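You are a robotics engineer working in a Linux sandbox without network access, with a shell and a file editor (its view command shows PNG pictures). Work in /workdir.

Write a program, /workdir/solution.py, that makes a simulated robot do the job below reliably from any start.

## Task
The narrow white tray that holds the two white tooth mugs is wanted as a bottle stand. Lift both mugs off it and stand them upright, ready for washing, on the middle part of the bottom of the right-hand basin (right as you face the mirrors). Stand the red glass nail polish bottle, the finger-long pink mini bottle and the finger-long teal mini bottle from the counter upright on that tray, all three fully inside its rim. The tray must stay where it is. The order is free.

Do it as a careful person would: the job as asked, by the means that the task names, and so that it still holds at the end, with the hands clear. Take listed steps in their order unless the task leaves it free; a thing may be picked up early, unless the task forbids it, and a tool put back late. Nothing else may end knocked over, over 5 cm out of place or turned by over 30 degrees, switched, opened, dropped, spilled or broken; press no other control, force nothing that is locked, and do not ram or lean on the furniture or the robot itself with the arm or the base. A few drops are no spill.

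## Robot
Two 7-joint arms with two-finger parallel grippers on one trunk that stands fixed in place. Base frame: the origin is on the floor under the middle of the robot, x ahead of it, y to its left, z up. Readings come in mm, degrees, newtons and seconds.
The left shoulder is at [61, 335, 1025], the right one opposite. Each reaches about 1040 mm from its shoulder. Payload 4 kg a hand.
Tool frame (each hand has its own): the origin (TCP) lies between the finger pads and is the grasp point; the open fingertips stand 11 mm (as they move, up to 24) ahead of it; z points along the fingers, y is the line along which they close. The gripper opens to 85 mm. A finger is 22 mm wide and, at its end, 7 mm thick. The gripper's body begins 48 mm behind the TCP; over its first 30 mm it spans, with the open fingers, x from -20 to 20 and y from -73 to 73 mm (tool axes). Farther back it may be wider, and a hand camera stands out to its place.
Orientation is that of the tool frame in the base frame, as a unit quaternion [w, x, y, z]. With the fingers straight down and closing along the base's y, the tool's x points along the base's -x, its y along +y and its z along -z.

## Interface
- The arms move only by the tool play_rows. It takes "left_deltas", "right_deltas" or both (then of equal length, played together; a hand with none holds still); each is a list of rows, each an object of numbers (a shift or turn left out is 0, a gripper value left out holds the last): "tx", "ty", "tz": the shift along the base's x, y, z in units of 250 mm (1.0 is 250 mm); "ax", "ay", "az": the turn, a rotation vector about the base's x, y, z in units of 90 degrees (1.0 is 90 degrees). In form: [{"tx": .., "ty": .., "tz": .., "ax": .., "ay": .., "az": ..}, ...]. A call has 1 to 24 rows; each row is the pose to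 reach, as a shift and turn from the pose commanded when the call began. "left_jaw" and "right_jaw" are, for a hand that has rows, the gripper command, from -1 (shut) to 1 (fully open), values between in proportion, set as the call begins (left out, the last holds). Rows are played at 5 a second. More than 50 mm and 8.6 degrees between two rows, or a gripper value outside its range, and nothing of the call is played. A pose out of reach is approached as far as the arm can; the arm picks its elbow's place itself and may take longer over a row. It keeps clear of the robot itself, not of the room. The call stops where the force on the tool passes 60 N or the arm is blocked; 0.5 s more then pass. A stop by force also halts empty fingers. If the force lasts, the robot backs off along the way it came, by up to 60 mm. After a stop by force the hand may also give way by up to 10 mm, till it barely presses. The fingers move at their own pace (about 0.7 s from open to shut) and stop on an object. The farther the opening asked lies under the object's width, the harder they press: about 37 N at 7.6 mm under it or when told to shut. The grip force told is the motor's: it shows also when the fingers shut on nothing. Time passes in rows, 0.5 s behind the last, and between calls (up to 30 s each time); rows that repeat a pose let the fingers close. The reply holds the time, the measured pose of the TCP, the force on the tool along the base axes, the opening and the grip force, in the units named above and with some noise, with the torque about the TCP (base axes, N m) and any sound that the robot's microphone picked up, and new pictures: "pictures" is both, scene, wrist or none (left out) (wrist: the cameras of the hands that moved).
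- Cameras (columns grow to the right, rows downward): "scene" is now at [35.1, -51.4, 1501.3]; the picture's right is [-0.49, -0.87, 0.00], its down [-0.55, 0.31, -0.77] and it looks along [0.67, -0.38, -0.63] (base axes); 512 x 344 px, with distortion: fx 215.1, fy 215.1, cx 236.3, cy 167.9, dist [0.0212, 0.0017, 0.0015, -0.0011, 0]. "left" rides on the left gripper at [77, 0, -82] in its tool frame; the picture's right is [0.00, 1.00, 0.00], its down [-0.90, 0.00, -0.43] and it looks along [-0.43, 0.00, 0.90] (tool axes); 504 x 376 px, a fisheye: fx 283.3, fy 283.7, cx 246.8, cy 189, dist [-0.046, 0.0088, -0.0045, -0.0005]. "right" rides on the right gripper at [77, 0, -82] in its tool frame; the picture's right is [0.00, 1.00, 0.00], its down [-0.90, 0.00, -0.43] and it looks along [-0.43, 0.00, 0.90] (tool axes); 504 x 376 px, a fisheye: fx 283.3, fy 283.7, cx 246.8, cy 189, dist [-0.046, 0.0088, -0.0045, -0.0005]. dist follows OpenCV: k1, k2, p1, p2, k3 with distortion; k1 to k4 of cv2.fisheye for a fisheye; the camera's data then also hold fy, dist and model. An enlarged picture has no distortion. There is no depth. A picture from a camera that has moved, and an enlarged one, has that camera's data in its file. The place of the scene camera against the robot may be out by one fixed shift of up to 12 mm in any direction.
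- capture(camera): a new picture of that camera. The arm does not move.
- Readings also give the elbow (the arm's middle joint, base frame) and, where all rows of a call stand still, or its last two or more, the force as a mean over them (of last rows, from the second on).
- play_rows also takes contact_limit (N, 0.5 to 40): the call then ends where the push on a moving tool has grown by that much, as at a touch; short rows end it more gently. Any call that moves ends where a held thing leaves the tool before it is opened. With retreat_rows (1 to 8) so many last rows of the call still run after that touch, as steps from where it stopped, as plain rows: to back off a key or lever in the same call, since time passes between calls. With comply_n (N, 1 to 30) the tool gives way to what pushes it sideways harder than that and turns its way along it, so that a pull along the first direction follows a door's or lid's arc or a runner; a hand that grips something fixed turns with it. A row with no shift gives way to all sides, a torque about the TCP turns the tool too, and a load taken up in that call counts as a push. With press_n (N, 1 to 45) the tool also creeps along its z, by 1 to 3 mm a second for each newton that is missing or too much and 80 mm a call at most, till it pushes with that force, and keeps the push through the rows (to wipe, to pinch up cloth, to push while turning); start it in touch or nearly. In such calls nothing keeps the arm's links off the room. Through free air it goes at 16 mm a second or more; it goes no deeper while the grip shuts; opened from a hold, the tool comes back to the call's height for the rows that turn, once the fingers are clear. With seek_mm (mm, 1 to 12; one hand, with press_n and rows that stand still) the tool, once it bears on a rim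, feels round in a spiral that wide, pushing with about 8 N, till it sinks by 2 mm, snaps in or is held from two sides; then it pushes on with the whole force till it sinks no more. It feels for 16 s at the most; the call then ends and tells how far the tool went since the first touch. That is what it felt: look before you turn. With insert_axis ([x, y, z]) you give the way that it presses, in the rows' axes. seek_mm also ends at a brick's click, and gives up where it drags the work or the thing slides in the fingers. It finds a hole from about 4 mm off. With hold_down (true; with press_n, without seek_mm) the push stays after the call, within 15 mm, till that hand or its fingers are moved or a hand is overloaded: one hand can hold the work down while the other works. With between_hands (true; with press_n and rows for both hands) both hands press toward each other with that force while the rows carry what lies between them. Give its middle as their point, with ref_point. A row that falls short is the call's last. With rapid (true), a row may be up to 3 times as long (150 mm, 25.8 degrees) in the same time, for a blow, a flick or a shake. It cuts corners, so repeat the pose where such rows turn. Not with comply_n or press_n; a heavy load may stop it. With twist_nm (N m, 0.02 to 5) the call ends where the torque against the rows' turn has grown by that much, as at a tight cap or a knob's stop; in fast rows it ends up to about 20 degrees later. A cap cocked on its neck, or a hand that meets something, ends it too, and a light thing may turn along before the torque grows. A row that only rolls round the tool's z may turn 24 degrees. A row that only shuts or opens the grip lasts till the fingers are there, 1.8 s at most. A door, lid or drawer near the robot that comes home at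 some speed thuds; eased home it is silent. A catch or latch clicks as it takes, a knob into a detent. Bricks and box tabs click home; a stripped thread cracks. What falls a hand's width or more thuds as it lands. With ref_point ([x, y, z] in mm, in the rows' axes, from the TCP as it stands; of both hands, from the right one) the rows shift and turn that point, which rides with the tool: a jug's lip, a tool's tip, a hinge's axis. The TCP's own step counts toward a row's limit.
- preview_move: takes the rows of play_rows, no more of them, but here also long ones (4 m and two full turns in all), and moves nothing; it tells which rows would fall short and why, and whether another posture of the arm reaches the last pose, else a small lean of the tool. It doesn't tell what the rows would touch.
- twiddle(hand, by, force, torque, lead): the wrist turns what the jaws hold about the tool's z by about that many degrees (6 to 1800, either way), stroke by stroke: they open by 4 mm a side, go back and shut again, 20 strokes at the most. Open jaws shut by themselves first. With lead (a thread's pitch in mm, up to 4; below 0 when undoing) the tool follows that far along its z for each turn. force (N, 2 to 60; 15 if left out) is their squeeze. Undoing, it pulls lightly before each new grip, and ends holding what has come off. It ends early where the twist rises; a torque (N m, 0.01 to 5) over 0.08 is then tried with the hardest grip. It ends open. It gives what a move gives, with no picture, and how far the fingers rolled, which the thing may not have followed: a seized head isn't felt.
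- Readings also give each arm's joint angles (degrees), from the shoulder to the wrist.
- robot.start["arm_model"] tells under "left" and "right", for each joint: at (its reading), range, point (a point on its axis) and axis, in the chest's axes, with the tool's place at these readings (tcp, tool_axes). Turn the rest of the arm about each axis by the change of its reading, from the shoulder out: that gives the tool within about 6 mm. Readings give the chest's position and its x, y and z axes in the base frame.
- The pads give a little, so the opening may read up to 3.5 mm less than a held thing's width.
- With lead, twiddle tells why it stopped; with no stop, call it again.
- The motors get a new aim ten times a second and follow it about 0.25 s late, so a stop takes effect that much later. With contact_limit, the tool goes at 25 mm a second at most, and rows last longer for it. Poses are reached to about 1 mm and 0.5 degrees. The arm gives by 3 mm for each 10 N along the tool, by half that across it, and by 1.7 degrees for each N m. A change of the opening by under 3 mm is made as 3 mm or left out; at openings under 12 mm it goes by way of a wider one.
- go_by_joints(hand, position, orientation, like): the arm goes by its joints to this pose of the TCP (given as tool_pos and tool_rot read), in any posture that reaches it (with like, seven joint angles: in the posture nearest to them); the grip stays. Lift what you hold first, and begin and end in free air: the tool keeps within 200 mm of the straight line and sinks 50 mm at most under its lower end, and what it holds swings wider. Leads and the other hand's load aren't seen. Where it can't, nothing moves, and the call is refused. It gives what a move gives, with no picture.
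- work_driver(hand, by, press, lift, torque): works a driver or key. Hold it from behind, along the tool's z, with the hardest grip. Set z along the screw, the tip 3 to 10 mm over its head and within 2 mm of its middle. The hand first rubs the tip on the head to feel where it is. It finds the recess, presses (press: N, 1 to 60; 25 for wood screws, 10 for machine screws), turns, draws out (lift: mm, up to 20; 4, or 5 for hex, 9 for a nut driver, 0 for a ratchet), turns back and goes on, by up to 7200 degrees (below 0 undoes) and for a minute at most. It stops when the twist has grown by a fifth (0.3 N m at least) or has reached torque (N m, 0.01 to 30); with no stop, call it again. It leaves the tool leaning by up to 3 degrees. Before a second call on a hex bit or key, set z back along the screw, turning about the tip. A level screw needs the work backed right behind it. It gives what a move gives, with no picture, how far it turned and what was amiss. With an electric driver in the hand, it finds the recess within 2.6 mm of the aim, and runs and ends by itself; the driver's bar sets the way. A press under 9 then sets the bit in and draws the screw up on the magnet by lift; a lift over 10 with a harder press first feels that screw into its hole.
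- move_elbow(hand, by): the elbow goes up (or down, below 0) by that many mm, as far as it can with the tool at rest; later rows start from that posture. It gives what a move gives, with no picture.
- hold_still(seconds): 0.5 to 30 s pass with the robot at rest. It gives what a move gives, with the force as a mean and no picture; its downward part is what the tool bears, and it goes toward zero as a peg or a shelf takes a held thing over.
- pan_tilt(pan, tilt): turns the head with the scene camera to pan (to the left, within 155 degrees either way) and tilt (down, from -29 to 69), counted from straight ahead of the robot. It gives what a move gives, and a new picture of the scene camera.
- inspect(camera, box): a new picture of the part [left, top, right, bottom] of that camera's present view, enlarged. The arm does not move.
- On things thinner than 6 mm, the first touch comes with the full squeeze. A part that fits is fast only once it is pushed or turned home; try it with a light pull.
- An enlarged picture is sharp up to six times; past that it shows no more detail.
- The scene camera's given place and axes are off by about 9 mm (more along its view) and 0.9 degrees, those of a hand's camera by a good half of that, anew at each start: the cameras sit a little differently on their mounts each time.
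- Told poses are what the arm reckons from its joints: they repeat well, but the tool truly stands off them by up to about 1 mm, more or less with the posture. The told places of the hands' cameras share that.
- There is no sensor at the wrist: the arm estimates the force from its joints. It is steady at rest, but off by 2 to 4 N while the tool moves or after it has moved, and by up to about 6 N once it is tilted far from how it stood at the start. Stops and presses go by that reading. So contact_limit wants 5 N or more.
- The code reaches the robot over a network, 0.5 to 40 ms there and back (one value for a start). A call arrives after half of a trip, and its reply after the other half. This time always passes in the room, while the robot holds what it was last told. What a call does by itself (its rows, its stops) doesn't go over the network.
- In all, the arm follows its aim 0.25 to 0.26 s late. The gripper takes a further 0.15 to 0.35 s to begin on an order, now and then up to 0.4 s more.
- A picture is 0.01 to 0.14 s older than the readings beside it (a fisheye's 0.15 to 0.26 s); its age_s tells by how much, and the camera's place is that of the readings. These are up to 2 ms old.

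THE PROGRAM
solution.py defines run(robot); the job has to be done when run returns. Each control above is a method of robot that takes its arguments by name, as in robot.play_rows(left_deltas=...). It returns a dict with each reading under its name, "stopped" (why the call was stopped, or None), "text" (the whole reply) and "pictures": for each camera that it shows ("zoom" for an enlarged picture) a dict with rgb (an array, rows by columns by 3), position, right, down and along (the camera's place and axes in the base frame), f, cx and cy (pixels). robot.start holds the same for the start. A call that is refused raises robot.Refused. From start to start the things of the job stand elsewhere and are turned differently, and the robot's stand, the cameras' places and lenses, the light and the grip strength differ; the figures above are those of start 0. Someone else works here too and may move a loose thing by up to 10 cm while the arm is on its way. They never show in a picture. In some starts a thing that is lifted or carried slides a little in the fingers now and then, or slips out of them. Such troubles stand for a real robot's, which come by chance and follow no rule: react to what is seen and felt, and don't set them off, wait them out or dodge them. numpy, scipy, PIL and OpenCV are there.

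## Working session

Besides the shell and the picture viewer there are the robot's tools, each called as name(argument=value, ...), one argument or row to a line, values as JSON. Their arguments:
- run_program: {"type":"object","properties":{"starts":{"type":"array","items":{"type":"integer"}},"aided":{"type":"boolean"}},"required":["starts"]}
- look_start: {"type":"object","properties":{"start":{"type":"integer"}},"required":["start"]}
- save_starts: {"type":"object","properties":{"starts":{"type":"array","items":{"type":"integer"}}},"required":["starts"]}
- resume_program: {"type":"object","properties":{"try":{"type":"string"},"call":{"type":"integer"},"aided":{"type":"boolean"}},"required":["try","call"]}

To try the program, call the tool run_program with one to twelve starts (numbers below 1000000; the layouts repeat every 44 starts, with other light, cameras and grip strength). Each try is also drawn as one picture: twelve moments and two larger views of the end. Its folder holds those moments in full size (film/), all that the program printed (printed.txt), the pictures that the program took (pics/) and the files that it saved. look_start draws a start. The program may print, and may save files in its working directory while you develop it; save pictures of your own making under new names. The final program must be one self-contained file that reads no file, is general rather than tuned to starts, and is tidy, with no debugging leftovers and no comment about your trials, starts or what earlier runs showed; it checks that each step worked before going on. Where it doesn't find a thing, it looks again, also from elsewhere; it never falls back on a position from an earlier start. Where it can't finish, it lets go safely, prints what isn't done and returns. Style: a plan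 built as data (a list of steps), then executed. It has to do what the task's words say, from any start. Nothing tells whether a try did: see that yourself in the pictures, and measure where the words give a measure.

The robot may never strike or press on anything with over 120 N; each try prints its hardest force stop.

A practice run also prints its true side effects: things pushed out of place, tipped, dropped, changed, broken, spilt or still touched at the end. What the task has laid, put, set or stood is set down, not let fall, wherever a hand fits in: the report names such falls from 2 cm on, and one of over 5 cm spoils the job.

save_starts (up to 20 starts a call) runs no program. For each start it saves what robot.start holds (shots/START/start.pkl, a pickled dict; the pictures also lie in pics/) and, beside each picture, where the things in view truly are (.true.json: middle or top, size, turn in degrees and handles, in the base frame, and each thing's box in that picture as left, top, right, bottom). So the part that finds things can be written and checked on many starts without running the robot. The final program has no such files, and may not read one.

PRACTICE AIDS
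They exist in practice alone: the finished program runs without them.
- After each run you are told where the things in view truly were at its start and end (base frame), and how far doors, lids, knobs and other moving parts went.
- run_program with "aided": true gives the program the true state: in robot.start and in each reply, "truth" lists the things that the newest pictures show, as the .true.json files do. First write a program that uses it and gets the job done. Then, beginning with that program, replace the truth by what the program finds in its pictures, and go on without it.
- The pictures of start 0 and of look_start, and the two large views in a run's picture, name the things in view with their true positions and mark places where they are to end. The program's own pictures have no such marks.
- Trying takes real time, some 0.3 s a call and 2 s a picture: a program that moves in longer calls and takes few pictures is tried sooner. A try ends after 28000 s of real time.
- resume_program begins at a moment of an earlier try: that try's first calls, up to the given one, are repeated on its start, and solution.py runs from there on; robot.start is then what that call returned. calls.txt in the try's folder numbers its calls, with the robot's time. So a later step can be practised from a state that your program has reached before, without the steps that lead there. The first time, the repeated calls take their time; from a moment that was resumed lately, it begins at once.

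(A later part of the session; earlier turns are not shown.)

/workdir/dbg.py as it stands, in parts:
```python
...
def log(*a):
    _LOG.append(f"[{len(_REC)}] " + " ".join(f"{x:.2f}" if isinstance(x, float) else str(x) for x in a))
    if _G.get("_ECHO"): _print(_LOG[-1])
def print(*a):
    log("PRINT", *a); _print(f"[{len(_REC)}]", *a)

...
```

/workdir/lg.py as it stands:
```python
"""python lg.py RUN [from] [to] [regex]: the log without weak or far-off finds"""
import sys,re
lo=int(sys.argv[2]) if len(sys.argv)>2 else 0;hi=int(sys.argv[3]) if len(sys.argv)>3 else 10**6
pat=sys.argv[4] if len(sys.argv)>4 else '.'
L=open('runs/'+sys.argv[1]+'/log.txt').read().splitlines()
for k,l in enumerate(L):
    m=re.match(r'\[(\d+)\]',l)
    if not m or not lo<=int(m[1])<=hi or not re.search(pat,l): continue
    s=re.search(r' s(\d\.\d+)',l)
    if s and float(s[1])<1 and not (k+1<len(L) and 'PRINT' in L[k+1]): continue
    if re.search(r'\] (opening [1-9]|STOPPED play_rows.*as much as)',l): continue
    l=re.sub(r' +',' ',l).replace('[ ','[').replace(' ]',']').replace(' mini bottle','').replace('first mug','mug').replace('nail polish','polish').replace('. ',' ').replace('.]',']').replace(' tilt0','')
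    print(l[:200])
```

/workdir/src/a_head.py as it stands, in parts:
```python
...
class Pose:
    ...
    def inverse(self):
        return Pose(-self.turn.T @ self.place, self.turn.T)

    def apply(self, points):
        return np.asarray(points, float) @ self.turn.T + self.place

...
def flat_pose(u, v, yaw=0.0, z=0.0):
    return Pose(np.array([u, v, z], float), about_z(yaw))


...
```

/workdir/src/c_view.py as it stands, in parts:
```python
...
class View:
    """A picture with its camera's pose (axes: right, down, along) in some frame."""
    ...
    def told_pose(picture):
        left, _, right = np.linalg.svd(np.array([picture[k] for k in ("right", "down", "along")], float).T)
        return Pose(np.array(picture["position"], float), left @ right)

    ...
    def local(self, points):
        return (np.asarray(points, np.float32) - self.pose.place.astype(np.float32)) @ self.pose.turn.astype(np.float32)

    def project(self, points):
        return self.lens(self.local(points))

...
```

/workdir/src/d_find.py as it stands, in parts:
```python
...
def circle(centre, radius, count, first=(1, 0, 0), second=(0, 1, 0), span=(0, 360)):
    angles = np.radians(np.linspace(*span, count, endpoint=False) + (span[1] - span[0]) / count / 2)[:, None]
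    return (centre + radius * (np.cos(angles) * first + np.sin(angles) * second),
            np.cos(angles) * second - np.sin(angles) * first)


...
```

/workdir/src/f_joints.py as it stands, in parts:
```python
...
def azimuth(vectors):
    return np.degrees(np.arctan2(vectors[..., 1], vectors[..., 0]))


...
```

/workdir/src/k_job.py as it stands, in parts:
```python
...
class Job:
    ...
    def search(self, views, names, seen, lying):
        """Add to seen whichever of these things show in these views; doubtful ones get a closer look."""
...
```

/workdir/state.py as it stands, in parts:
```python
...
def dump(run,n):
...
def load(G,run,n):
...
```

```bash
cd /workdir && sed -n 30,104p runs/032_start174/calls.txt | cut -c1-200; python lg.py 032_start174 20 102 'PRINT|TAKE|LEAVE|opening|STOP|SOUND|route|glide' | cut -c1-250
```

```text
30 65.0 s inspect
31 68.4 s play_rows
32 70.2 s play_rows
33 71.2 s hold_still
34 71.2 s inspect
35 72.0 s play_rows
36 72.7 s play_rows
37 73.7 s hold_still
38 73.7 s inspect
39 76.1 s play_rows
40 77.1 s hold_still
41 77.1 s inspect
42 81.6 s go_by_joints
43 83.1 s go_by_joints
44 84.1 s hold_still
45 84.1 s inspect
46 87.9 s play_rows
47 90.0 s play_rows
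48 91.0 s hold_still
49 91.0 s inspect
50 92.2 s play_rows
51 95.2 s play_rows
52 96.7 s hold_still
53 98.4 s play_rows
54 99.5 s play_rows
55 100.7 s play_rows
56 101.7 s hold_still
57 101.7 s inspect
58 108.1 s go_by_joints
59 110.5 s go_by_joints
60 113.0 s go_by_joints
61 114.7 s play_rows
62 115.7 s hold_still
63 115.7 s inspect
64 119.0 s play_rows
65 120.0 s hold_still
66 120.0 s inspect
67 123.3 s play_rows
68 125.4 s play_rows
69 126.4 s hold_still
70 126.4 s inspect
71 127.4 s play_rows
72 128.4 s hold_still
73 128.4 s inspect
74 130.6 s play_rows
75 131.6 s hold_still
76 131.6 s inspect
77 135.1 s go_by_joints
78 136.1 s hold_still
79 136.1 s inspect
80 136.6 s capture
81 142.3 s play_rows
82 143.0 s play_rows
83 144.0 s hold_still
84 144.0 s inspect
85 145.2 s play_rows
86 148.2 s play_rows
87 149.7 s hold_still
88 151.8 s play_rows
89 153.0 s play_rows
90 154.1 s play_rows
91 155.1 s hold_still
92 155.1 s inspect
93 158.1 s go_by_joints
94 161.9 s go_by_joints
95 163.6 s play_rows
96 164.6 s hold_still
97 164.6 s inspect
98 169.6 s go_by_joints
99 173.6 s go_by_joints
100 188.6 s go_by_joints
101 190.1 s go_by_joints
102 193.9 s go_by_joints
103 197.4 s go_by_joints
104 199.5 s play_rows
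[20] route right 16.1s [[128.0, -451.0, 1050.0], [-20.0, 0.0, 1050.0], [99.0, 107.0, 1072.0]]
[23] TAKE mug right sur4 t36u h13 c6.6 at[225.8 116.2 999.8] empty[-37, -9, 53, -127, -9, 73] loaded[0, 0, 22, -111, -26, 74]
[32] opening 0.00 -> 12.00 F [1.1 0.8 -0.1] [222.6 116.8 999.6]
[36] glide it was held back by 3 mm [-0.7 1.6 -2.7] F [0.8 0.7 -1.5] [9 57 -44 40 -128 -58 -31]
[49] LEAVE mug [30 -108 827] right sur4 t36u h-67 c2.5 at[6.3 -113.5 897.6] empty[-15, 35, 53, -30, 70, 105] loaded[0, 0, 60, 0, 0, 130]
[52] glide stopped in row 12 (right [-0 0.1 5.9] F [0.3 0.5 1.5] [3 49 -38 84 -114 -78 -132]
[60] TAKE second mug left sur0 t46u h-40 c6.9 at[187.8 196.6 981] empty[-47, 40, 20, -95, 80, 40] loaded[0, 0, 22, -91, 76, 60]
[68] opening 0.00 -> 56.00 F [0.9 0.1 1.5] [186.5 197.2 981]
[84] LEAVE second mug [-26 -45 827] left sur0 t45u h-110 c6.7 at[-26.3 -45.9 877.9] empty[21, 58, 20, 42, 116, 41] loaded[0, 0, 22, 41, 112, 61]
[87] glide stopped in row 12 (left h [0.2 0.5 7.3] F [1.2 0.4 1] [26 69 -11 38 -37 70 -87]
[99] route right 4.9s [[-228.0, -990.0, 1222.0], [-73.0, -468.0, 975.0]]
[101] STOPPED go_by_joints stopped (right hand): the held thing left the tool; the commanded pose is now the measured one
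[101] PRINT the right arm was stopped on its way: stopped (right hand): the held thing left the tool; the commanded pose is now the measured one
```

```bash
cd /workdir && python lg.py 032_start145 0 240 'tray|polish|camera|room|refit|PLAN|SURVEY|glide' | cut -c1-250
```

```text
[4] camera [1.2 0.1 -1.9]
[5] camera [-4 1 -1.2]
[6] refit [-8.2 17.7 0] -0.37 0.87
[6] room [347 -507.9 0] -45.32 TRUE at [7.1 -1.5 827] yaw 135.0
[11] tray [230.1 232.8 929] 93.37 0.57 ERR [-9.7 -3.9 0] yaw 3.0
[17] stand polish [144.3 -377.8 813] e0.70 c0.86 s1.82 ERR [-5.7 -1.6 0]
[17] SURVEY 38s {'first ': [229.0, 198.0, 929.0, 0], 'second': [229.0, 263.0, 929.0, 0], 'nail p': [144.0, -378.0, 813.0, 0], 'pink m': [50.0, -412.0, 813.0, 0], 'teal m': [35.0, -469.0, 813.0, 0]}
[17] PLAN 56s [('first ', 30.0, -108.0), ('second', -26.0, -45.0), ('pink m', 46.0, 10.0), ('nail p', -43.0, -7.0), ('teal m', 0.0, 0.0)]
[52] glide stopped in row 12 (right [-0.5 -0.1 6.2] F [0.8 -0.1 -2.6] [-122 48 -52 119 -15 40 115]
[95] glide stopped in row 12 (right [-0.5 -0.3 3.3] F [1.7 0.4 2.5] [-8 39 1 110 31 71 22]
[105] tray [243 236.6 929] 89.71 0.64 ERR [3.1 -0.1 0] yaw -0.6
[136] glide stopped in row 12 (right [-0.5 -0.2 7.3] F [0.7 1.3 -2.8] [-27 53 -63 81 92 82 -104]
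[145] tray [242.7 237.6 929] 88.03 0.54 ERR [2.1 0.1 0] yaw -2.3
[147] TAKE polish right sur0 t38u h-10 c0.8 at[144.3 -377.8 878] empty[-39, 7, 51, -79, 14, 102] loaded[0, 0, 60, 0, 0, 130]
[151] stand polish [141.6 -374.2 813] e0.73 c0.85 s1.86 ERR [-8.3 1.9 0]
[154] stand polish [143.4 -374.6 813] e0.73 c0.82 s1.83 ERR [-6.6 1.6 0]
[161] held polish n340 shift [0 0 0] swivel 0.0 q0 0 w15.7 TRUE shift [-5.1 -0.3 4] tilt 0 (est 0.2)
[164] held polish n340 shift [0 0 0] swivel 0.0 q0 0 w15.7 TRUE shift [-5.5 -1 4.2] tilt 0 (est 0.2)
[168] held polish n340 shift [0.5 0 0.9] swivel 0.6 q0 0 w15.2 TRUE shift [-5.4 -0.5 5.9] tilt 2 (est 0.8)
[173] held polish n340 shift [0.5 0 0.9] swivel 0.6 q0 0 w15.2 TRUE shift [-5 0.3 6.2] tilt 2 (est 0.5)
[173] LEAVE polish [249.7 193.6 929] right sur0 t38u h30 c10.7 at[250.5 194 994] empty[-52, -30, 26, -104, -59, 51] loaded[0, 0, 22, -100, -57, 71]
[176] glide stopped in row 11 (right [-0.1 0.1 7.3] F [0.3 0 -2.2] [-63 49 -77 95 80 48 128]
[181] stand polish [250.4 194.6 929] e0.64 c0.87 s1.73 ERR [-5.9 -3.3 0]
[185] tray [242.8 234.8 929] 91.76 0.53 ERR [2.3 -2.7 0] yaw 1.4
[208] stand polish [250.4 195.4 929] e0.49 c0.92 s1.53 ERR [-5.9 -2.5 0]
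[215] glide stopped in row 12 (right [-0.7 1.2 6.8] F [-0.3 1.7 -3.3] [-67 52 -87 98 83 48 134]
[228] stand polish [241.3 192.1 929] e0.45 c0.91 s1.46 ERR [-15.1 -5.8 0]
[231] tray [241.6 235.1 929] 89.51 0.57 ERR [1.1 -2.4 0] yaw -0.8
[231] SURVEY 16s {'first ': [24.0, -108.0, 827.0, 0], 'second': [-30.0, -49.0, 827.0, 0], 'nail p': [247.0, 194.0, 929.0, 0], 'pink m': [235.0, 284.0, 929.0, 0], 'teal m': [246.0, 237.0, 929.0, 0]}
[231] PLAN 0s []
```

```bash
cd /workdir && python - <<'E'
import pickle
s,rec=pickle.load(open('runs/032_start174/rec.pkl','rb'))
for i in (52,53,54,55,57,58,97,98,99,100,101,102):
    n,k,r=rec[i]
    print(i+1,n,{a:(b if not isinstance(b,list) or not isinstance(b[0],dict) else len(b)) for a,b in k.items() if a not in('orientation',)})
    print('   ',r['stopped'],r['right_tool_pos'],r['right_gripper_width'],r['right_gripper_force'],r['right_ft_force'],r['right_joint angles'])
print(rec[99][2]['text']); print(rec[100][2]['text'])
E
sed -n 120,208p src/c_view.py; grep -n "def camera_error" -A42 src/*.py | cut -d- -f3- | cut -c1-130
```

```text
53 play_rows {'right_deltas': 4, 'right_jaw': -0.44177062476631435}
    None [621.5, -279.8, 896.6] 24.0 0.0 [0.1, 0.4, 1.2] [3.3, 48.8, -37.9, 83.7, -114.1, -78.5, -132.2]
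54 play_rows {'right_deltas': 3}
    None [606.2, -244.4, 949.6] 24.0 0.0 [1.3, 0.8, 1.6] [7.1, 44.9, -39.3, 79.9, -118.4, -84.8, -129.5]
55 play_rows {'right_deltas': 3}
    None [591.1, -210.6, 1001.4] 24.0 0.1 [2.3, 0.4, -0.2] [11.6, 42.3, -39.8, 74.1, -121.5, -92.1, -126.7]
56 hold_still {'seconds': 0.5}
    None [590.9, -210.4, 1000.7] 24.0 0.0 [2.4, 0.6, 1.1] [11.7, 42.3, -39.8, 74.1, -121.5, -92.1, -126.7]
58 go_by_joints {'hand': 'right', 'position': [304.5959752195793, -621.1981232346245, 1149.8], 'like': [-103.6799367928445, 25.091351921802442, -86.37764405685206, 77.519152239449, -154.56836754307406, -99.7622461955805, -117.66515945057206]}
    None [304.9, -621.1, 1150.0] 24.0 0.1 [1.1, 1.6, 0.7] [-99.8, 24.9, -80.4, 76.0, -155.0, -98.7, -115.3]
59 go_by_joints {'hand': 'left', 'position': [595.1281973010741, 363.65121355207646, 1030.0], 'like': [12.649391176708162, 26.154787185038217, 40.893614074603704, 86.60286342644781, -41.00902926229356, 67.29404304806211, -101.57238155641424]}
    None [305.0, -621.2, 1149.9] 24.0 0.1 [2.1, 1.0, 0.1] [-99.7, 24.9, -80.3, 76.0, -155.0, -98.7, -115.3]
98 go_by_joints {'hand': 'left', 'position': [665.2953189071173, 158.2071636580714, 1030.0], 'like': [-20.104304242111677, 31.63725091336858, -55.847009024599615, 92.04229935950715, 49.06791635520547, 39.737709445701306, -19.23792256482211]}
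    None [305.0, -621.1, 1149.9] 24.0 0.1 [0.4, 0.8, -0.3] [-99.7, 24.9, -80.2, 76.0, -155.0, -98.7, -115.3]
99 go_by_joints {'hand': 'left', 'position': [304.1224465543802, 620.9954609629449, 1149.8], 'like': [-95.1306874758167, 14.885246378023897, -61.23667050121455, 77.51915223944904, 13.065731971078332, 95.0584194857856, -14.147878822207565]}
    None [305.0, -621.1, 1149.9] 24.0 0.1 [0.3, 2.3, 1.1] [-99.7, 24.8, -80.2, 76.0, -155.0, -98.7, -115.2]
100 go_by_joints {'hand': 'right', 'position': [388.30004363535454, -1157.862346482799, 1222.4999197430368], 'like': [-37.61766325368583, 56.41716516179309, 51.700063570351034, 53.34992004020526, 59.134343830763356, 17.35958239050585, 50.78795569020586]}
    None [454.8, -1143.4, 1153.3] 26.4 19.0 [18.5, 33.2, -4.1] [-33.4, 59.0, 53.4, 57.1, 59.8, 10.7, 48.7]
101 go_by_joints {'hand': 'right', 'position': [542.7799590167594, -635.1071919697883, 975.2000513336108], 'like': [-2.9899559370945594, 42.91269830016194, 14.115602762380176, 73.82170186043922, 35.87431245086733, 73.24283789309752, 70.43798610138674]}
    stopped (right hand): the held thing left the tool; the commanded pose is now the measured one [443.5, -1136.0, 1126.1] 22.4 0.1 [0.2, -0.6, -3.1] [-33.6, 59.5, 47.5, 56.0, 58.9, 20.8, 55.6]
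102 go_by_joints {'hand': 'right', 'position': [465.92631313598633, -617.6683709930431, 1150.0], 'like': [-19.89787022450569, 16.128260986164705, -9.905490445945285e-15, 74.42295474197545, 25.644716693393082, 80.57930813394582, 107.66842625584303]}
    None [466.1, -617.4, 1150.6] 23.2 0.1 [-1.5, 0.8, -0.4] [-19.1, 16.1, 1.4, 74.3, 25.1, 80.4, 108.2]
103 go_by_joints {'hand': 'right', 'position': [516.887358910196, -147.6267662315322, 1211.1728014708742], 'like': [-19.030982319161176, 13.460918020456242, -65.60176113457167, 74.41480500391722, 31.039840087213353, 80.05511106473357, 136.17415705636142]}
    None [516.6, -147.2, 1211.4] 23.2 0.0 [-0.6, 0.2, -0.3] [-16.1, 15.1, -63.1, 73.0, 32.1, 80.1, 136.0]
clock: 188.6
left_tool_pos: [305.3, 621.6, 1149.0]
left_tool_rot: [-0.001, 0.906, 0.423, 0.0]
left_ft_force: [0.1, -2.6, -0.5]
left_torque: [0.35, 0.07, 0.02]
left_gripper_width: 84.8
left_gripper_force: 0.1
left_joint angles: [-90.9, 15.4, -55.8, 76.4, 12.8, 94.6, -12.9]
left_elbow: [50.0, 436.1, 1431.9]
right_tool_pos: [454.8, -1143.4, 1153.3]
right_tool_rot: [0.578, 0.619, 0.411, -0.339]
right_ft_force: [18.5, 33.2, -4.1]
right_torque: [0.32, -0.79, 0.94]
right_gripper_width: 26.4
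right_gripper_force: 19.0
right_joint angles: [-33.4, 59.0, 53.4, 57.1, 59.8, 10.7, 48.7]
right_elbow: [359.2, -536.1, 1236.8]
chest position: [0.7, 0.6, 1024.9]
chest axes: [[1.0, 0.0, -0.0008], [0.0, 1.0, -0.0007], [0.0008, 0.0007, 1.0]]
head pan, tilt: [-14.4, 35.9]
clock: 190.1
left_tool_pos: [304.2, 621.1, 1149.9]
left_tool_rot: [-0.002, 0.906, 0.423, 0.001]
left_ft_force: [-0.1, -0.9, -0.8]
left_torque: [0.18, -0.07, 0.03]
left_gripper_width: 84.8
left_gripper_force: 0.1
left_joint angles: [-90.9, 15.4, -55.8, 76.4, 12.8, 94.6, -12.9]
left_elbow: [50.0, 436.1, 1431.9]
right_tool_pos: [443.5, -1136.0, 1126.1]
right_tool_rot: [0.536, 0.633, 0.406, -0.384]
right_ft_force: [0.2, -0.6, -3.1]
right_torque: [-0.26, -0.06, 0.02]
right_gripper_width: 22.4
right_gripper_force: 0.1
right_joint angles: [-33.6, 59.5, 47.5, 56.0, 58.9, 20.8, 55.6]
right_elbow: [360.1, -538.1, 1234.2]
chest position: [0.2, -0.3, 1024.7]
chest axes: [[1.0, 0.0, -0.0002], [0.0, 1.0, 0.0003], [0.0002, -0.0003, 1.0]]
head pan, tilt: [-14.4, 35.9]
stopped (right hand): the held thing left the tool; the commanded pose is now the measured one

def peaks(guesses, scores, apart, count):
    """The best guesses that lie at least apart (a value per column) from each other."""
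    scores, best = scores.copy(), []
    while len(best) < count and np.isfinite(scores.max()):
        best.append(guesses[scores.argmax()])
        scores[(np.abs(guesses - best[-1]) < apart).all(1)] = -np.inf
    return best


def polish_guess(score, guess, spread, blurs, samples=160):
    """Climb to the nearest peak of score(guesses, blur) while the edges get sharper."""
    random = np.random.default_rng(0)
    guess, cover = np.array(guess, float), np.diag(np.square(np.asarray(spread, float)))
    for blur in np.repeat(blurs, 3):
        tries = random.multivariate_normal(guess, cover, samples, method="eigh")
        tries[0] = guess
        elite = tries[np.argsort(-score(tries, blur))[:samples // 10]]
        cover = 0.2 * cover + (elite - guess).T @ (elite - guess) / len(elite)
        guess = elite.mean(0)
    return guess, float(score(guess[None], blurs[-1])[0])


# ---------------------------------------------------------------- outlines

def line(start, end, count):
    points = np.linspace(start, end, count)
    return points, np.tile(unit(points[-1] - points[0]), (count, 1))


def rounded_box(half_u, half_v, radius, z, step):
    """Points and tangents round a level rectangle with round corners."""
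    pieces = []
    for quarter in range(4):
        a, b = (half_u, half_v) if quarter % 2 == 0 else (half_v, half_u)
        angles = np.radians(np.arange(0.5, count := max(2, round(1.57 * radius / step))) * 90 / count)
        ring = np.stack([np.cos(angles), np.sin(angles), 0 * angles], 1)
        arc = (ring * radius + [a - radius, b - radius, z], np.cross(UP, ring))
        side = line([a, radius - b, z], [a, b - radius, z], max(2, round(2 * (b - radius) / step)))
        pieces += [(p @ about_z(90 * quarter).T, t @ about_z(90 * quarter).T) for p, t in (side, arc)]
    return joined(pieces)


def joined(pieces):
    return tuple(np.concatenate(part) for part in zip(*pieces))


def laid_out(points, guesses, shift=True):
    """Model points under each guess of (u, v, yaw)."""
    turned = points @ np.swapaxes(about_z(guesses[:, 2]), 1, 2)
    return turned + guesses[:, None, :3] * [1, 1, 0] if shift else turned


def finger_outline(width):
    """The edges of both open pads that the hand's own camera sees against the background."""
    pieces = []
    for side in (-1, 1):
        inner, outer = side * width / 2, side * (width / 2 + 6.6)
        pieces += [line([-11, inner, -24], [-11, inner, 6], 16),
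                   line([-7, inner, 11.4], [7, inner, 11.4], 12),
                   line([10.25, inner + side, 9.7], [10.25, outer - side, 9.7], 10),
                   line([11, outer, 0], [11, outer, 7], 6)]
    return joined(pieces)


def camera_error(view, width):
    """How a hand camera truly sits, against its told pose, from where its fingers show (view: tool frame)."""
    points, tangents = finger_outline(width)
    points, tangents = view.local(points), tangents @ view.pose.turn
    behind = points + np.cross(tangents, unit(points)) * 1.5
    ahead = 2 * points - behind
    usual = np.array([4.0, 4.0, 8.0, 1.0])
    grey = cv2.GaussianBlur(view.rgb.mean(2), (0, 0), 1.0)

    def score(errors, blur):
        turns = about_z(errors[:, 3])
        moved = [(p - errors[:, None, :3]) @ turns for p in (points, behind, ahead)]
        one, other = (view.sample(grey, view.lens(p)) for p in moved[1:])
        contrast = np.minimum(np.abs(one - other) / (one + other + 1), 0.4).mean(1)
        return (view.match(moved[0], tangents @ turns, 1.0, blur, local=True) + contrast
                - 0.002 * np.square(errors / usual).sum(1))

    steps = np.arange(-12, 12.1, 1.0)
    guesses = grid(steps, steps, np.arange(-21, 21.1, 1.5), [0])
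    guess = guesses[in_chunks(score, guesses, 2.0).argmax()]
    error = polish_guess(score, guess, [1, 1, 1.5, 0.6], (2.0, 1.4, 1.0, 1.0), 300)[0]
    return Pose(error[:3], about_z(error[3]))


src/c_view.py:185:def camera_error(view, width):
    """How a hand camera truly sits, against its told pose, from where its fingers show (view: tool frame)."""
    points, tangents = finger_outline(width)
    points, tangents = view.local(points), tangents @ view.pose.turn
    behind = points + np.cross(tangents, unit(points)) * 1.5
    ahead = 2 * points - behind
    usual = np.array([4.0, 4.0, 8.0, 1.0])
    grey = cv2.GaussianBlur(view.rgb.mean(2), (0, 0), 1.0)

    def score(errors, blur):
        turns = about_z(errors[:, 3])
        moved = [(p - errors[:, None, :3]) @ turns for p in (points, behind, ahead)]
        one, other = (view.sample(grey, view.lens(p)) for p in moved[1:])
        contrast = np.minimum(np.abs(one - other) / (one + other + 1), 0.4).mean(1)
        return (view.match(moved[0], tangents @ turns, 1.0, blur, local=True) + contrast
                - 0.002 * np.square(errors / usual).sum(1))

    steps = np.arange(-12, 12.1, 1.0)
    guesses = grid(steps, steps, np.arange(-21, 21.1, 1.5), [0])
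    guess = guesses[in_chunks(score, guesses, 2.0).argmax()]
    error = polish_guess(score, guess, [1, 1, 1.5, 0.6], (2.0, 1.4, 1.0, 1.0), 300)[0]
    return Pose(error[:3], about_z(error[3]))
```

View /workdir/runs/032_start174/film.png

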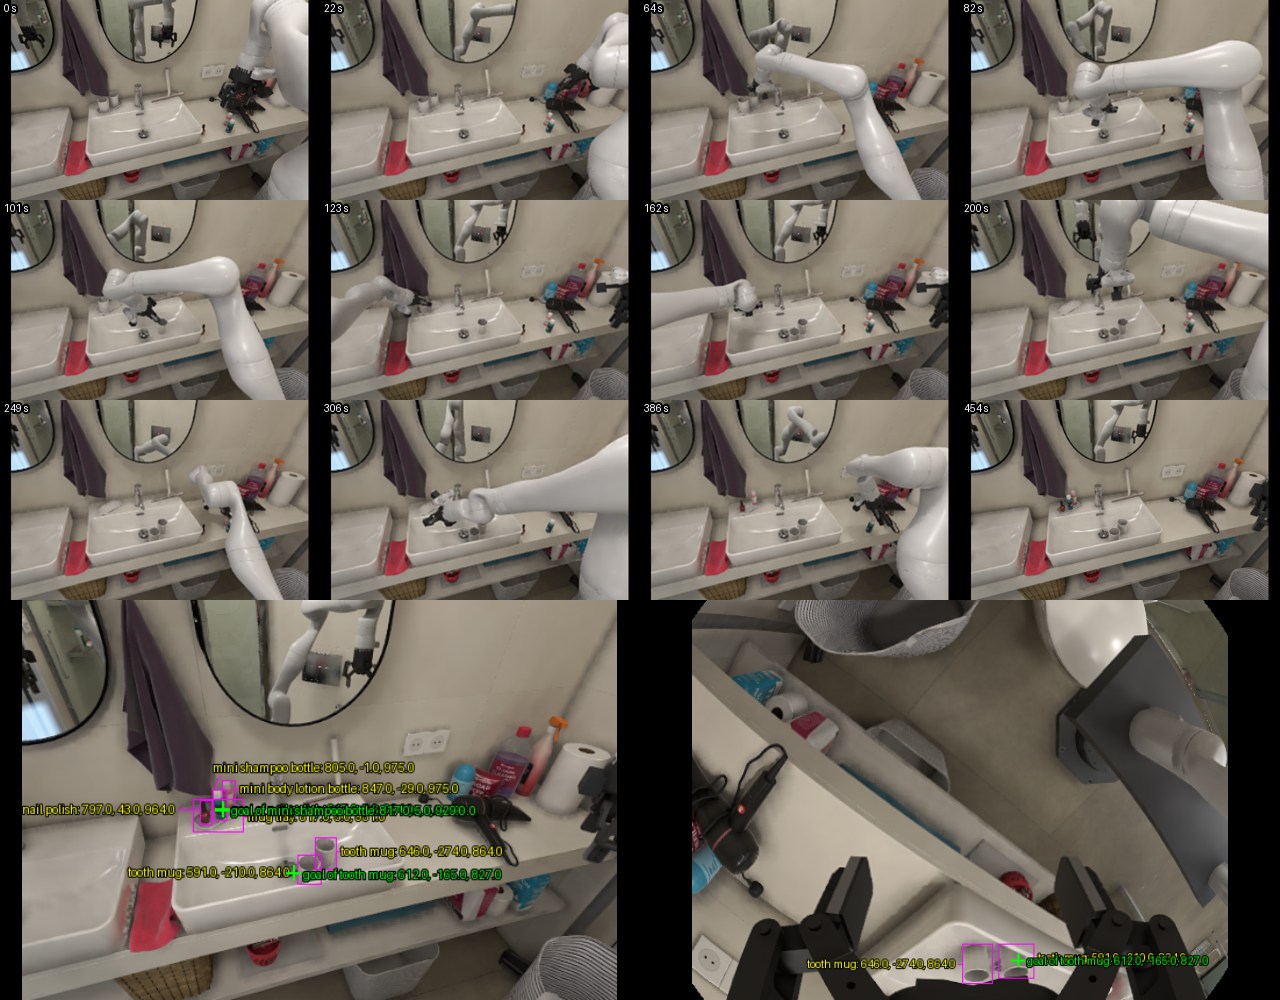

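```bash
cd /workdir && cp solution.py /tmp/sol_keep.py && cat > solution.py <<'E'
def run(robot):
    import numpy as np, pickle
    out=[]
    for pan,tilt in ((-75,15),(-110,15),(-150,15),(70,15),(110,15),(150,15),(-75,45),(-120,45),(70,45),(120,45),(-40,0),(35,0)):
        out.append(robot.pan_tilt(pan=pan,tilt=tilt)["pictures"]["scene"])
    pickle.dump(out,open("views.pkl","wb"))
E
python - <<'E'
import pickle
s,rec=pickle.load(open('/workdir/runs/032_start174/rec.pkl','rb'))
print(rec[99][1])
E
```

```text
{'hand': 'right', 'position': [388.30004363535454, -1157.862346482799, 1222.4999197430368], 'orientation': [0.5854168096833401, 0.6270224441655307, 0.3475534069140649, -0.3785982604229586], 'like': [-37.61766325368583, 56.41716516179309, 51.700063570351034, 53.34992004020526, 59.134343830763356, 17.35958239050585, 50.78795569020586]}
```

run_program(
  starts=[42],
  aided=true,
)

```text
start 42: the program ran to its end; ended at 26 s after 12 calls; force stops 0; side effects: none; picture: runs/033_start42/film.png
truly, at the start (base frame, mm): tooth mug middle [836.0, -25.0, 967.0], turned -147.0 degrees; far basin top [612.0, -165.0, 827.0], turned 180.0 degrees; tooth mug middle [799.0, 31.0, 967.0], turned -147.0 degrees; nail polish middle [584.0, -503.0, 848.0], turned -161.0 degrees; mug tray middle [817.0, 5.0, 931.0], turned -147.0 degrees; mini body lotion bottle middle [612.0, -692.0, 859.0], turned 85.0 degrees; mug tray top [817.0, 5.0, 929.0], turned -147.0 degrees; mini shampoo bottle middle [559.0, -666.0, 859.0], turned 56.0 degrees; near basin pop-up plug middle [650.0, 525.0, 843.0], slid to -9.0 (shut -9.0, open 3.0); near tap lever middle [801.0, 521.0, 1051.0], turned to -0.0 degrees (shut 0.0, open 25.0); hand soap pump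 middle [818.0, 689.0, 1081.0], slid to -0.0 (shut 0.0, open 13.0); hand soap dispenser middle [822.0, 697.0, 992.0], turned -30.0 degrees; soap tray middle [822.0, 722.0, 931.0], turned 180.0 degrees
truly, at the end (base frame, mm): tooth mug middle [836.0, -25.0, 967.0], turned -147.0 degrees; far basin top [612.0, -165.0, 827.0], turned 180.0 degrees; tooth mug middle [799.0, 31.0, 967.0], turned -147.0 degrees; nail polish middle [584.0, -503.0, 848.0], turned -161.0 degrees; mug tray middle [817.0, 5.0, 931.0], turned -147.0 degrees; mini body lotion bottle middle [612.0, -692.0, 859.0], turned 85.0 degrees; mug tray top [817.0, 5.0, 929.0], turned -147.0 degrees; mini shampoo bottle middle [559.0, -666.0, 859.0], turned 56.0 degrees; near basin pop-up plug middle [650.0, 525.0, 843.0], slid to -9.0 (shut -9.0, open 3.0); near tap lever middle [801.0, 521.0, 1051.0], turned to -0.0 degrees (shut 0.0, open 25.0); hand soap pump middle [818.0, 689.0, 1081.0], slid to -0.0 (shut 0.0, open 13.0); hand soap dispenser middle [822.0, 697.0, 992.0], turned -30.0 degrees; soap tray middle [822.0, 722.0, 931.0], turned 180.0 degrees
truly, parts that move: near basin pop-up plug slides from -9 (shut) to 3 (open) mm: -9 at the start, -9 to -9 on the way, -9 at the end; near tap lever turns from 0 (shut) to 25 (open) degrees: -0 at the start, -0 to -0 on the way, -0 at the end; hand soap pump slides from 0 (shut) to 13 (open) mm: -0 at the start, -0 to -0 on the way, -0 at the end
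```

```bash
cd /workdir && cp /tmp/sol_keep.py solution.py && mkdir -p v && cat > roomshow.py <<'E'
import pickle, numpy as np, cv2, sys
import solution as S
views=pickle.load(open('runs/033_start42/views.pkl','rb'))
room=S.flat_pose(612,-165)
tiles=[]
for p in views:
    v=S.View(p, room.inverse()@S.View.told_pose(p))
    im=np.ascontiguousarray(np.uint8(p['rgb'])[:,:,::-1])
    def mark(pt,c):
        if v.local([pt])[0,2]>50:
            x,y=v.project([pt])[0]; cv2.circle(im,(int(x),int(y)),3,c,-1)
    mark((455-612,-1143+165,1153),(0,0,255))
    for z in (0,500,1000,1500,2000):
        for u in range(-1500,301,100):
            for vv in (-1100,1020):
                if v.local([(u,vv,z)])[0,2]>150:
                    x,y=v.project([(u,vv,z)])[0]; cv2.circle(im,(int(x),int(y)),1,(0,255,0),-1)
    tiles.append(im)
cv2.imwrite('v/room1.png',np.vstack([np.hstack(tiles[i:i+3]) for i in (0,3,6,9)]))
E
python roomshow.py
```

```text
(no output)
```

View /workdir/v/room1.png

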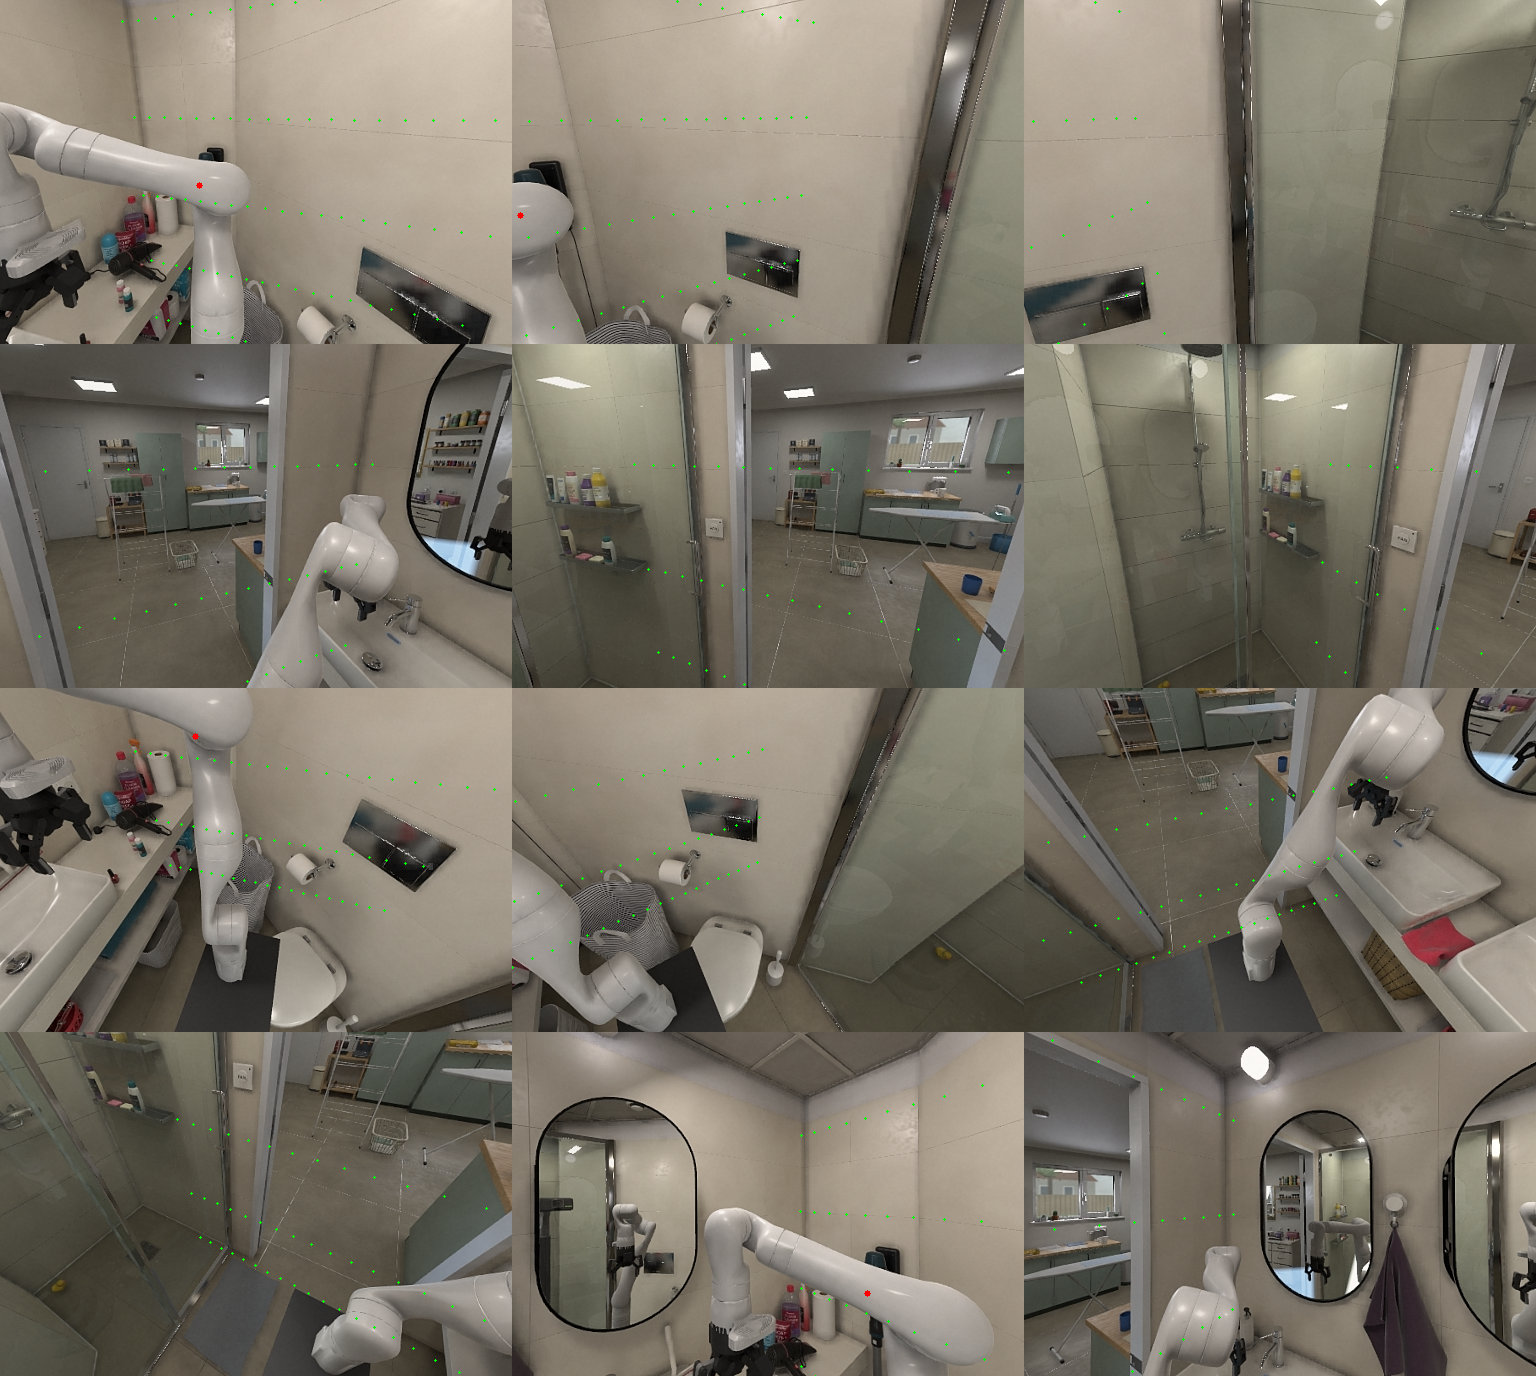

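```bash
cd /workdir && cat > contacts.py <<'E'
import pickle, numpy as np, glob, sys, re
import solution as S
np.set_printoptions(precision=0, suppress=True, linewidth=170)
def room_of(d):
    m=re.search(r'room \[(\S+) (\S+) \S+\] (\S+)', open(d+'/log.txt').read())
    return S.flat_pose(*map(float,m.groups()))
rows=[]
for pat in sys.argv[1:]:
  for d in sorted(glob.glob(f'runs/{pat}_*')):
    try: s,rec=pickle.load(open(d+'/rec.pkl','rb')); room=room_of(d)
    except Exception as e: continue
    inv=room.inverse(); ext=[]
    for i,(n,k,r) in enumerate(rec):
        if isinstance(r,str) or 'right_tool_pos' not in r: continue
        for side in ('left','right'):
            p,e=inv.apply(r[side+'_tool_pos']),inv.apply(r[side+'_elbow']); F=np.linalg.norm(r[side+'_ft_force'])
            ext.append((p[0]+p[1],e[0]+e[1],p[1],-p[1],e[1],-e[1],p[0],e[0]))
            off=np.linalg.norm(np.subtract(r[side+'_tool_pos'],k['position'])) if n=='go_by_joints' and k['hand']==side else 0
            if F>11 or off>6: print(d[5:],i+1,n,side,'F',round(F),'off',round(off),p,e)
    print('    ',d[5:],'robot',inv.place[:2],round(float(S.azimuth(inv.turn[:,0]))),'min tool u+v, elbow u+v, tool v,-v, elbow v,-v, u, u',np.min(ext,0))
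E
python contacts.py 030 031 032
```

```text
(no output)
```

```bash
cd /workdir && ls runs/032_start174; grep -n "room" runs/032_start174/log.txt | head -2; sed -i 's/r.room \\\[(\\S+) (\\S+) \\S+\\\] (\\S+)./r"room \\[ *(\\S+) +(\\S+) +\\S+ *\\] (\\S+)"/; s/except Exception as e: continue/except FileNotFoundError: continue/' contacts.py && grep -n "re.search" contacts.py && python contacts.py 030 031 032
```

```text
calls.txt
film
film.png
log.txt
pics
printed.txt
rec.pkl
solution.py
5:[6] room [ 615.6 -167.5    0. ] 0.05 TRUE at [ -3.6   2.5 827. ] yaw 180.0
5:    m=re.search(r"room \[ *(\S+) +(\S+) +\S+ *\] (\S+)", open(d+'/log.txt').read())
     030_start52 robot [-610.  161.] 0 min tool u+v, elbow u+v, tool v,-v, elbow v,-v, u, u [-764. -973. -531. -783. -470. -598. -310. -563.]
     030_start53 robot [-612.  170.] 0 min tool u+v, elbow u+v, tool v,-v, elbow v,-v, u, u [-1024.  -848.  -555.  -792.  -467.  -606.  -489.  -569.]
     030_start56 robot [-615.  168.] 0 min tool u+v, elbow u+v, tool v,-v, elbow v,-v, u, u [-766. -840. -531. -789. -418. -514. -313. -568.]
     030_start58 robot [-612.  162.] 0 min tool u+v, elbow u+v, tool v,-v, elbow v,-v, u, u [-764. -868. -526. -784. -487. -509. -310. -560.]
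     030_start59 robot [-613.  166.] 0 min tool u+v, elbow u+v, tool v,-v, elbow v,-v, u, u [-1027.  -897.  -538.  -788.  -454.  -604.  -489.  -562.]
     030_start60 robot [-612.  -39.] 1 min tool u+v, elbow u+v, tool v,-v, elbow v,-v, u, u [ -964. -1081.  -660.  -583.  -633.  -471.  -311.  -618.]
     030_start63 robot [-610.  -34.] 0 min tool u+v, elbow u+v, tool v,-v, elbow v,-v, u, u [ -961. -1085.  -656.  -587.  -659.  -405.  -307.  -617.]
     030_start64 robot [-612.  -40.] 1 min tool u+v, elbow u+v, tool v,-v, elbow v,-v, u, u [ -966. -1080.  -661.  -582.  -666.  -491.  -311.  -618.]
     030_start65 robot [-612.   67.] 0 min tool u+v, elbow u+v, tool v,-v, elbow v,-v, u, u [-1000.  -935.  -608.  -688.  -493.  -541.  -393.  -564.]
     030_start67 robot [-613.  115.] 0 min tool u+v, elbow u+v, tool v,-v, elbow v,-v, u, u [-951. -927. -560. -736. -489. -567. -391. -563.]
     030_start69 robot [-612.  167.] 0 min tool u+v, elbow u+v, tool v,-v, elbow v,-v, u, u [ -763. -1227.  -513.  -786.  -499.  -512.  -308.  -729.]
     030_start70 robot [-614.   66.] 0 min tool u+v, elbow u+v, tool v,-v, elbow v,-v, u, u [-1002.  -999.  -609.  -687.  -571.  -558.  -393.  -592.]
     031_start71 robot [-616.  217.] 0 min tool u+v, elbow u+v, tool v,-v, elbow v,-v, u, u [-716. -858. -595. -837. -445. -563. -312. -594.]
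     031_start72 robot [-661.  218.] 0 min tool u+v, elbow u+v, tool v,-v, elbow v,-v, u, u [-760. -972. -571. -840. -455. -565. -358. -613.]
     031_start73 robot [-612.  220.] 0 min tool u+v, elbow u+v, tool v,-v, elbow v,-v, u, u [-712. -998. -503. -841. -472. -660. -311. -615.]
     031_start74 robot [-663.  169.] 0 min tool u+v, elbow u+v, tool v,-v, elbow v,-v, u, u [ -814. -1003.  -508.  -790.  -506.  -672.  -361.  -650.]
     031_start75 robot [-615.  219.] 0 min tool u+v, elbow u+v, tool v,-v, elbow v,-v, u, u [-715. -938. -503. -844. -460. -566. -316. -569.]
     031_start76 robot [-662.  109.] -44 min tool u+v, elbow u+v, tool v,-v, elbow v,-v, u, u [-1066. -1144.  -503.  -599.  -413.  -475.  -605.  -863.]
     031_start78 robot [-611.  170.] -1 min tool u+v, elbow u+v, tool v,-v, elbow v,-v, u, u [-1024. -1202.  -537.  -791.  -581.  -662.  -489.  -641.]
     031_start79 robot [-662.  169.] 0 min tool u+v, elbow u+v, tool v,-v, elbow v,-v, u, u [-950. -888. -506. -792. -360. -673. -444. -642.]
     031_start80 robot [-611.  -35.] 0 min tool u+v, elbow u+v, tool v,-v, elbow v,-v, u, u [-963. -945. -657. -586. -570. -400. -307. -536.]
     031_start82 robot [-611.  165.] 0 min tool u+v, elbow u+v, tool v,-v, elbow v,-v, u, u [-764. -907. -537. -786. -463. -603. -308. -563.]
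     031_start84 robot [-713.   68.] 0 min tool u+v, elbow u+v, tool v,-v, elbow v,-v, u, u [ -966. -1039.  -557.  -689.  -518.  -570.  -412.  -692.]
     031_start85 robot [-622.  154.] 1 min tool u+v, elbow u+v, tool v,-v, elbow v,-v, u, u [-1037.  -964.  -548.  -827.  -522.  -503.  -488.  -565.]
     032_start132 robot [-663.  160.] 1 min tool u+v, elbow u+v, tool v,-v, elbow v,-v, u, u [-815. -989. -503. -788. -458. -513. -370. -643.]
     032_start133 robot [-612.  113.] 0 min tool u+v, elbow u+v, tool v,-v, elbow v,-v, u, u [-950. -905. -561. -736. -482. -549. -389. -564.]
     032_start143 robot [-615.  -35.] 0 min tool u+v, elbow u+v, tool v,-v, elbow v,-v, u, u [ -982. -1202.  -664.  -590.  -641.  -407.  -319.  -656.]
     032_start145 robot [-605.  110.] 45 min tool u+v, elbow u+v, tool v,-v, elbow v,-v, u, u [-540. -858. -480. -678. -476. -440. -555. -760.]
     032_start149 robot [-669.   19.] 45 min tool u+v, elbow u+v, tool v,-v, elbow v,-v, u, u [-615. -797. -554. -589. -483. -315. -618. -769.]
     032_start150 robot [-661.   21.] -46 min tool u+v, elbow u+v, tool v,-v, elbow v,-v, u, u [-1171. -1037.  -552.  -501.  -275.  -389.  -619.  -762.]
     032_start154 robot [-614.  165.] 0 min tool u+v, elbow u+v, tool v,-v, elbow v,-v, u, u [-1064.  -949.  -719.  -786.  -496.  -684.  -490.  -601.]
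     032_start169 robot [-611.  268.] 0 min tool u+v, elbow u+v, tool v,-v, elbow v,-v, u, u [-661. -909. -480. -886. -416. -614. -308. -564.]
     032_start171 robot [-615.  160.] 1 min tool u+v, elbow u+v, tool v,-v, elbow v,-v, u, u [-768. -965. -530. -786. -432. -599. -319. -630.]
032_start174 100 go_by_joints right F 38 off 97 [-162. -976. 1153.] [-257. -368. 1237.]
032_start174 101 go_by_joints right F 3 off 532 [-173. -968. 1126.] [-256. -370. 1234.]
     032_start174 robot [-615.  168.] 0 min tool u+v, elbow u+v, tool v,-v, elbow v,-v, u, u [-1141.  -939.  -976.  -789.  -451.  -604.  -311.  -599.]
     032_start175 robot [-608.  116.] 0 min tool u+v, elbow u+v, tool v,-v, elbow v,-v, u, u [ -812. -1145.  -512.  -737.  -539.  -620.  -305.  -634.]
     032_start74 robot [-665.  164.] 0 min tool u+v, elbow u+v, tool v,-v, elbow v,-v, u, u [-818. -956. -549. -787. -509. -669. -362. -649.]
```

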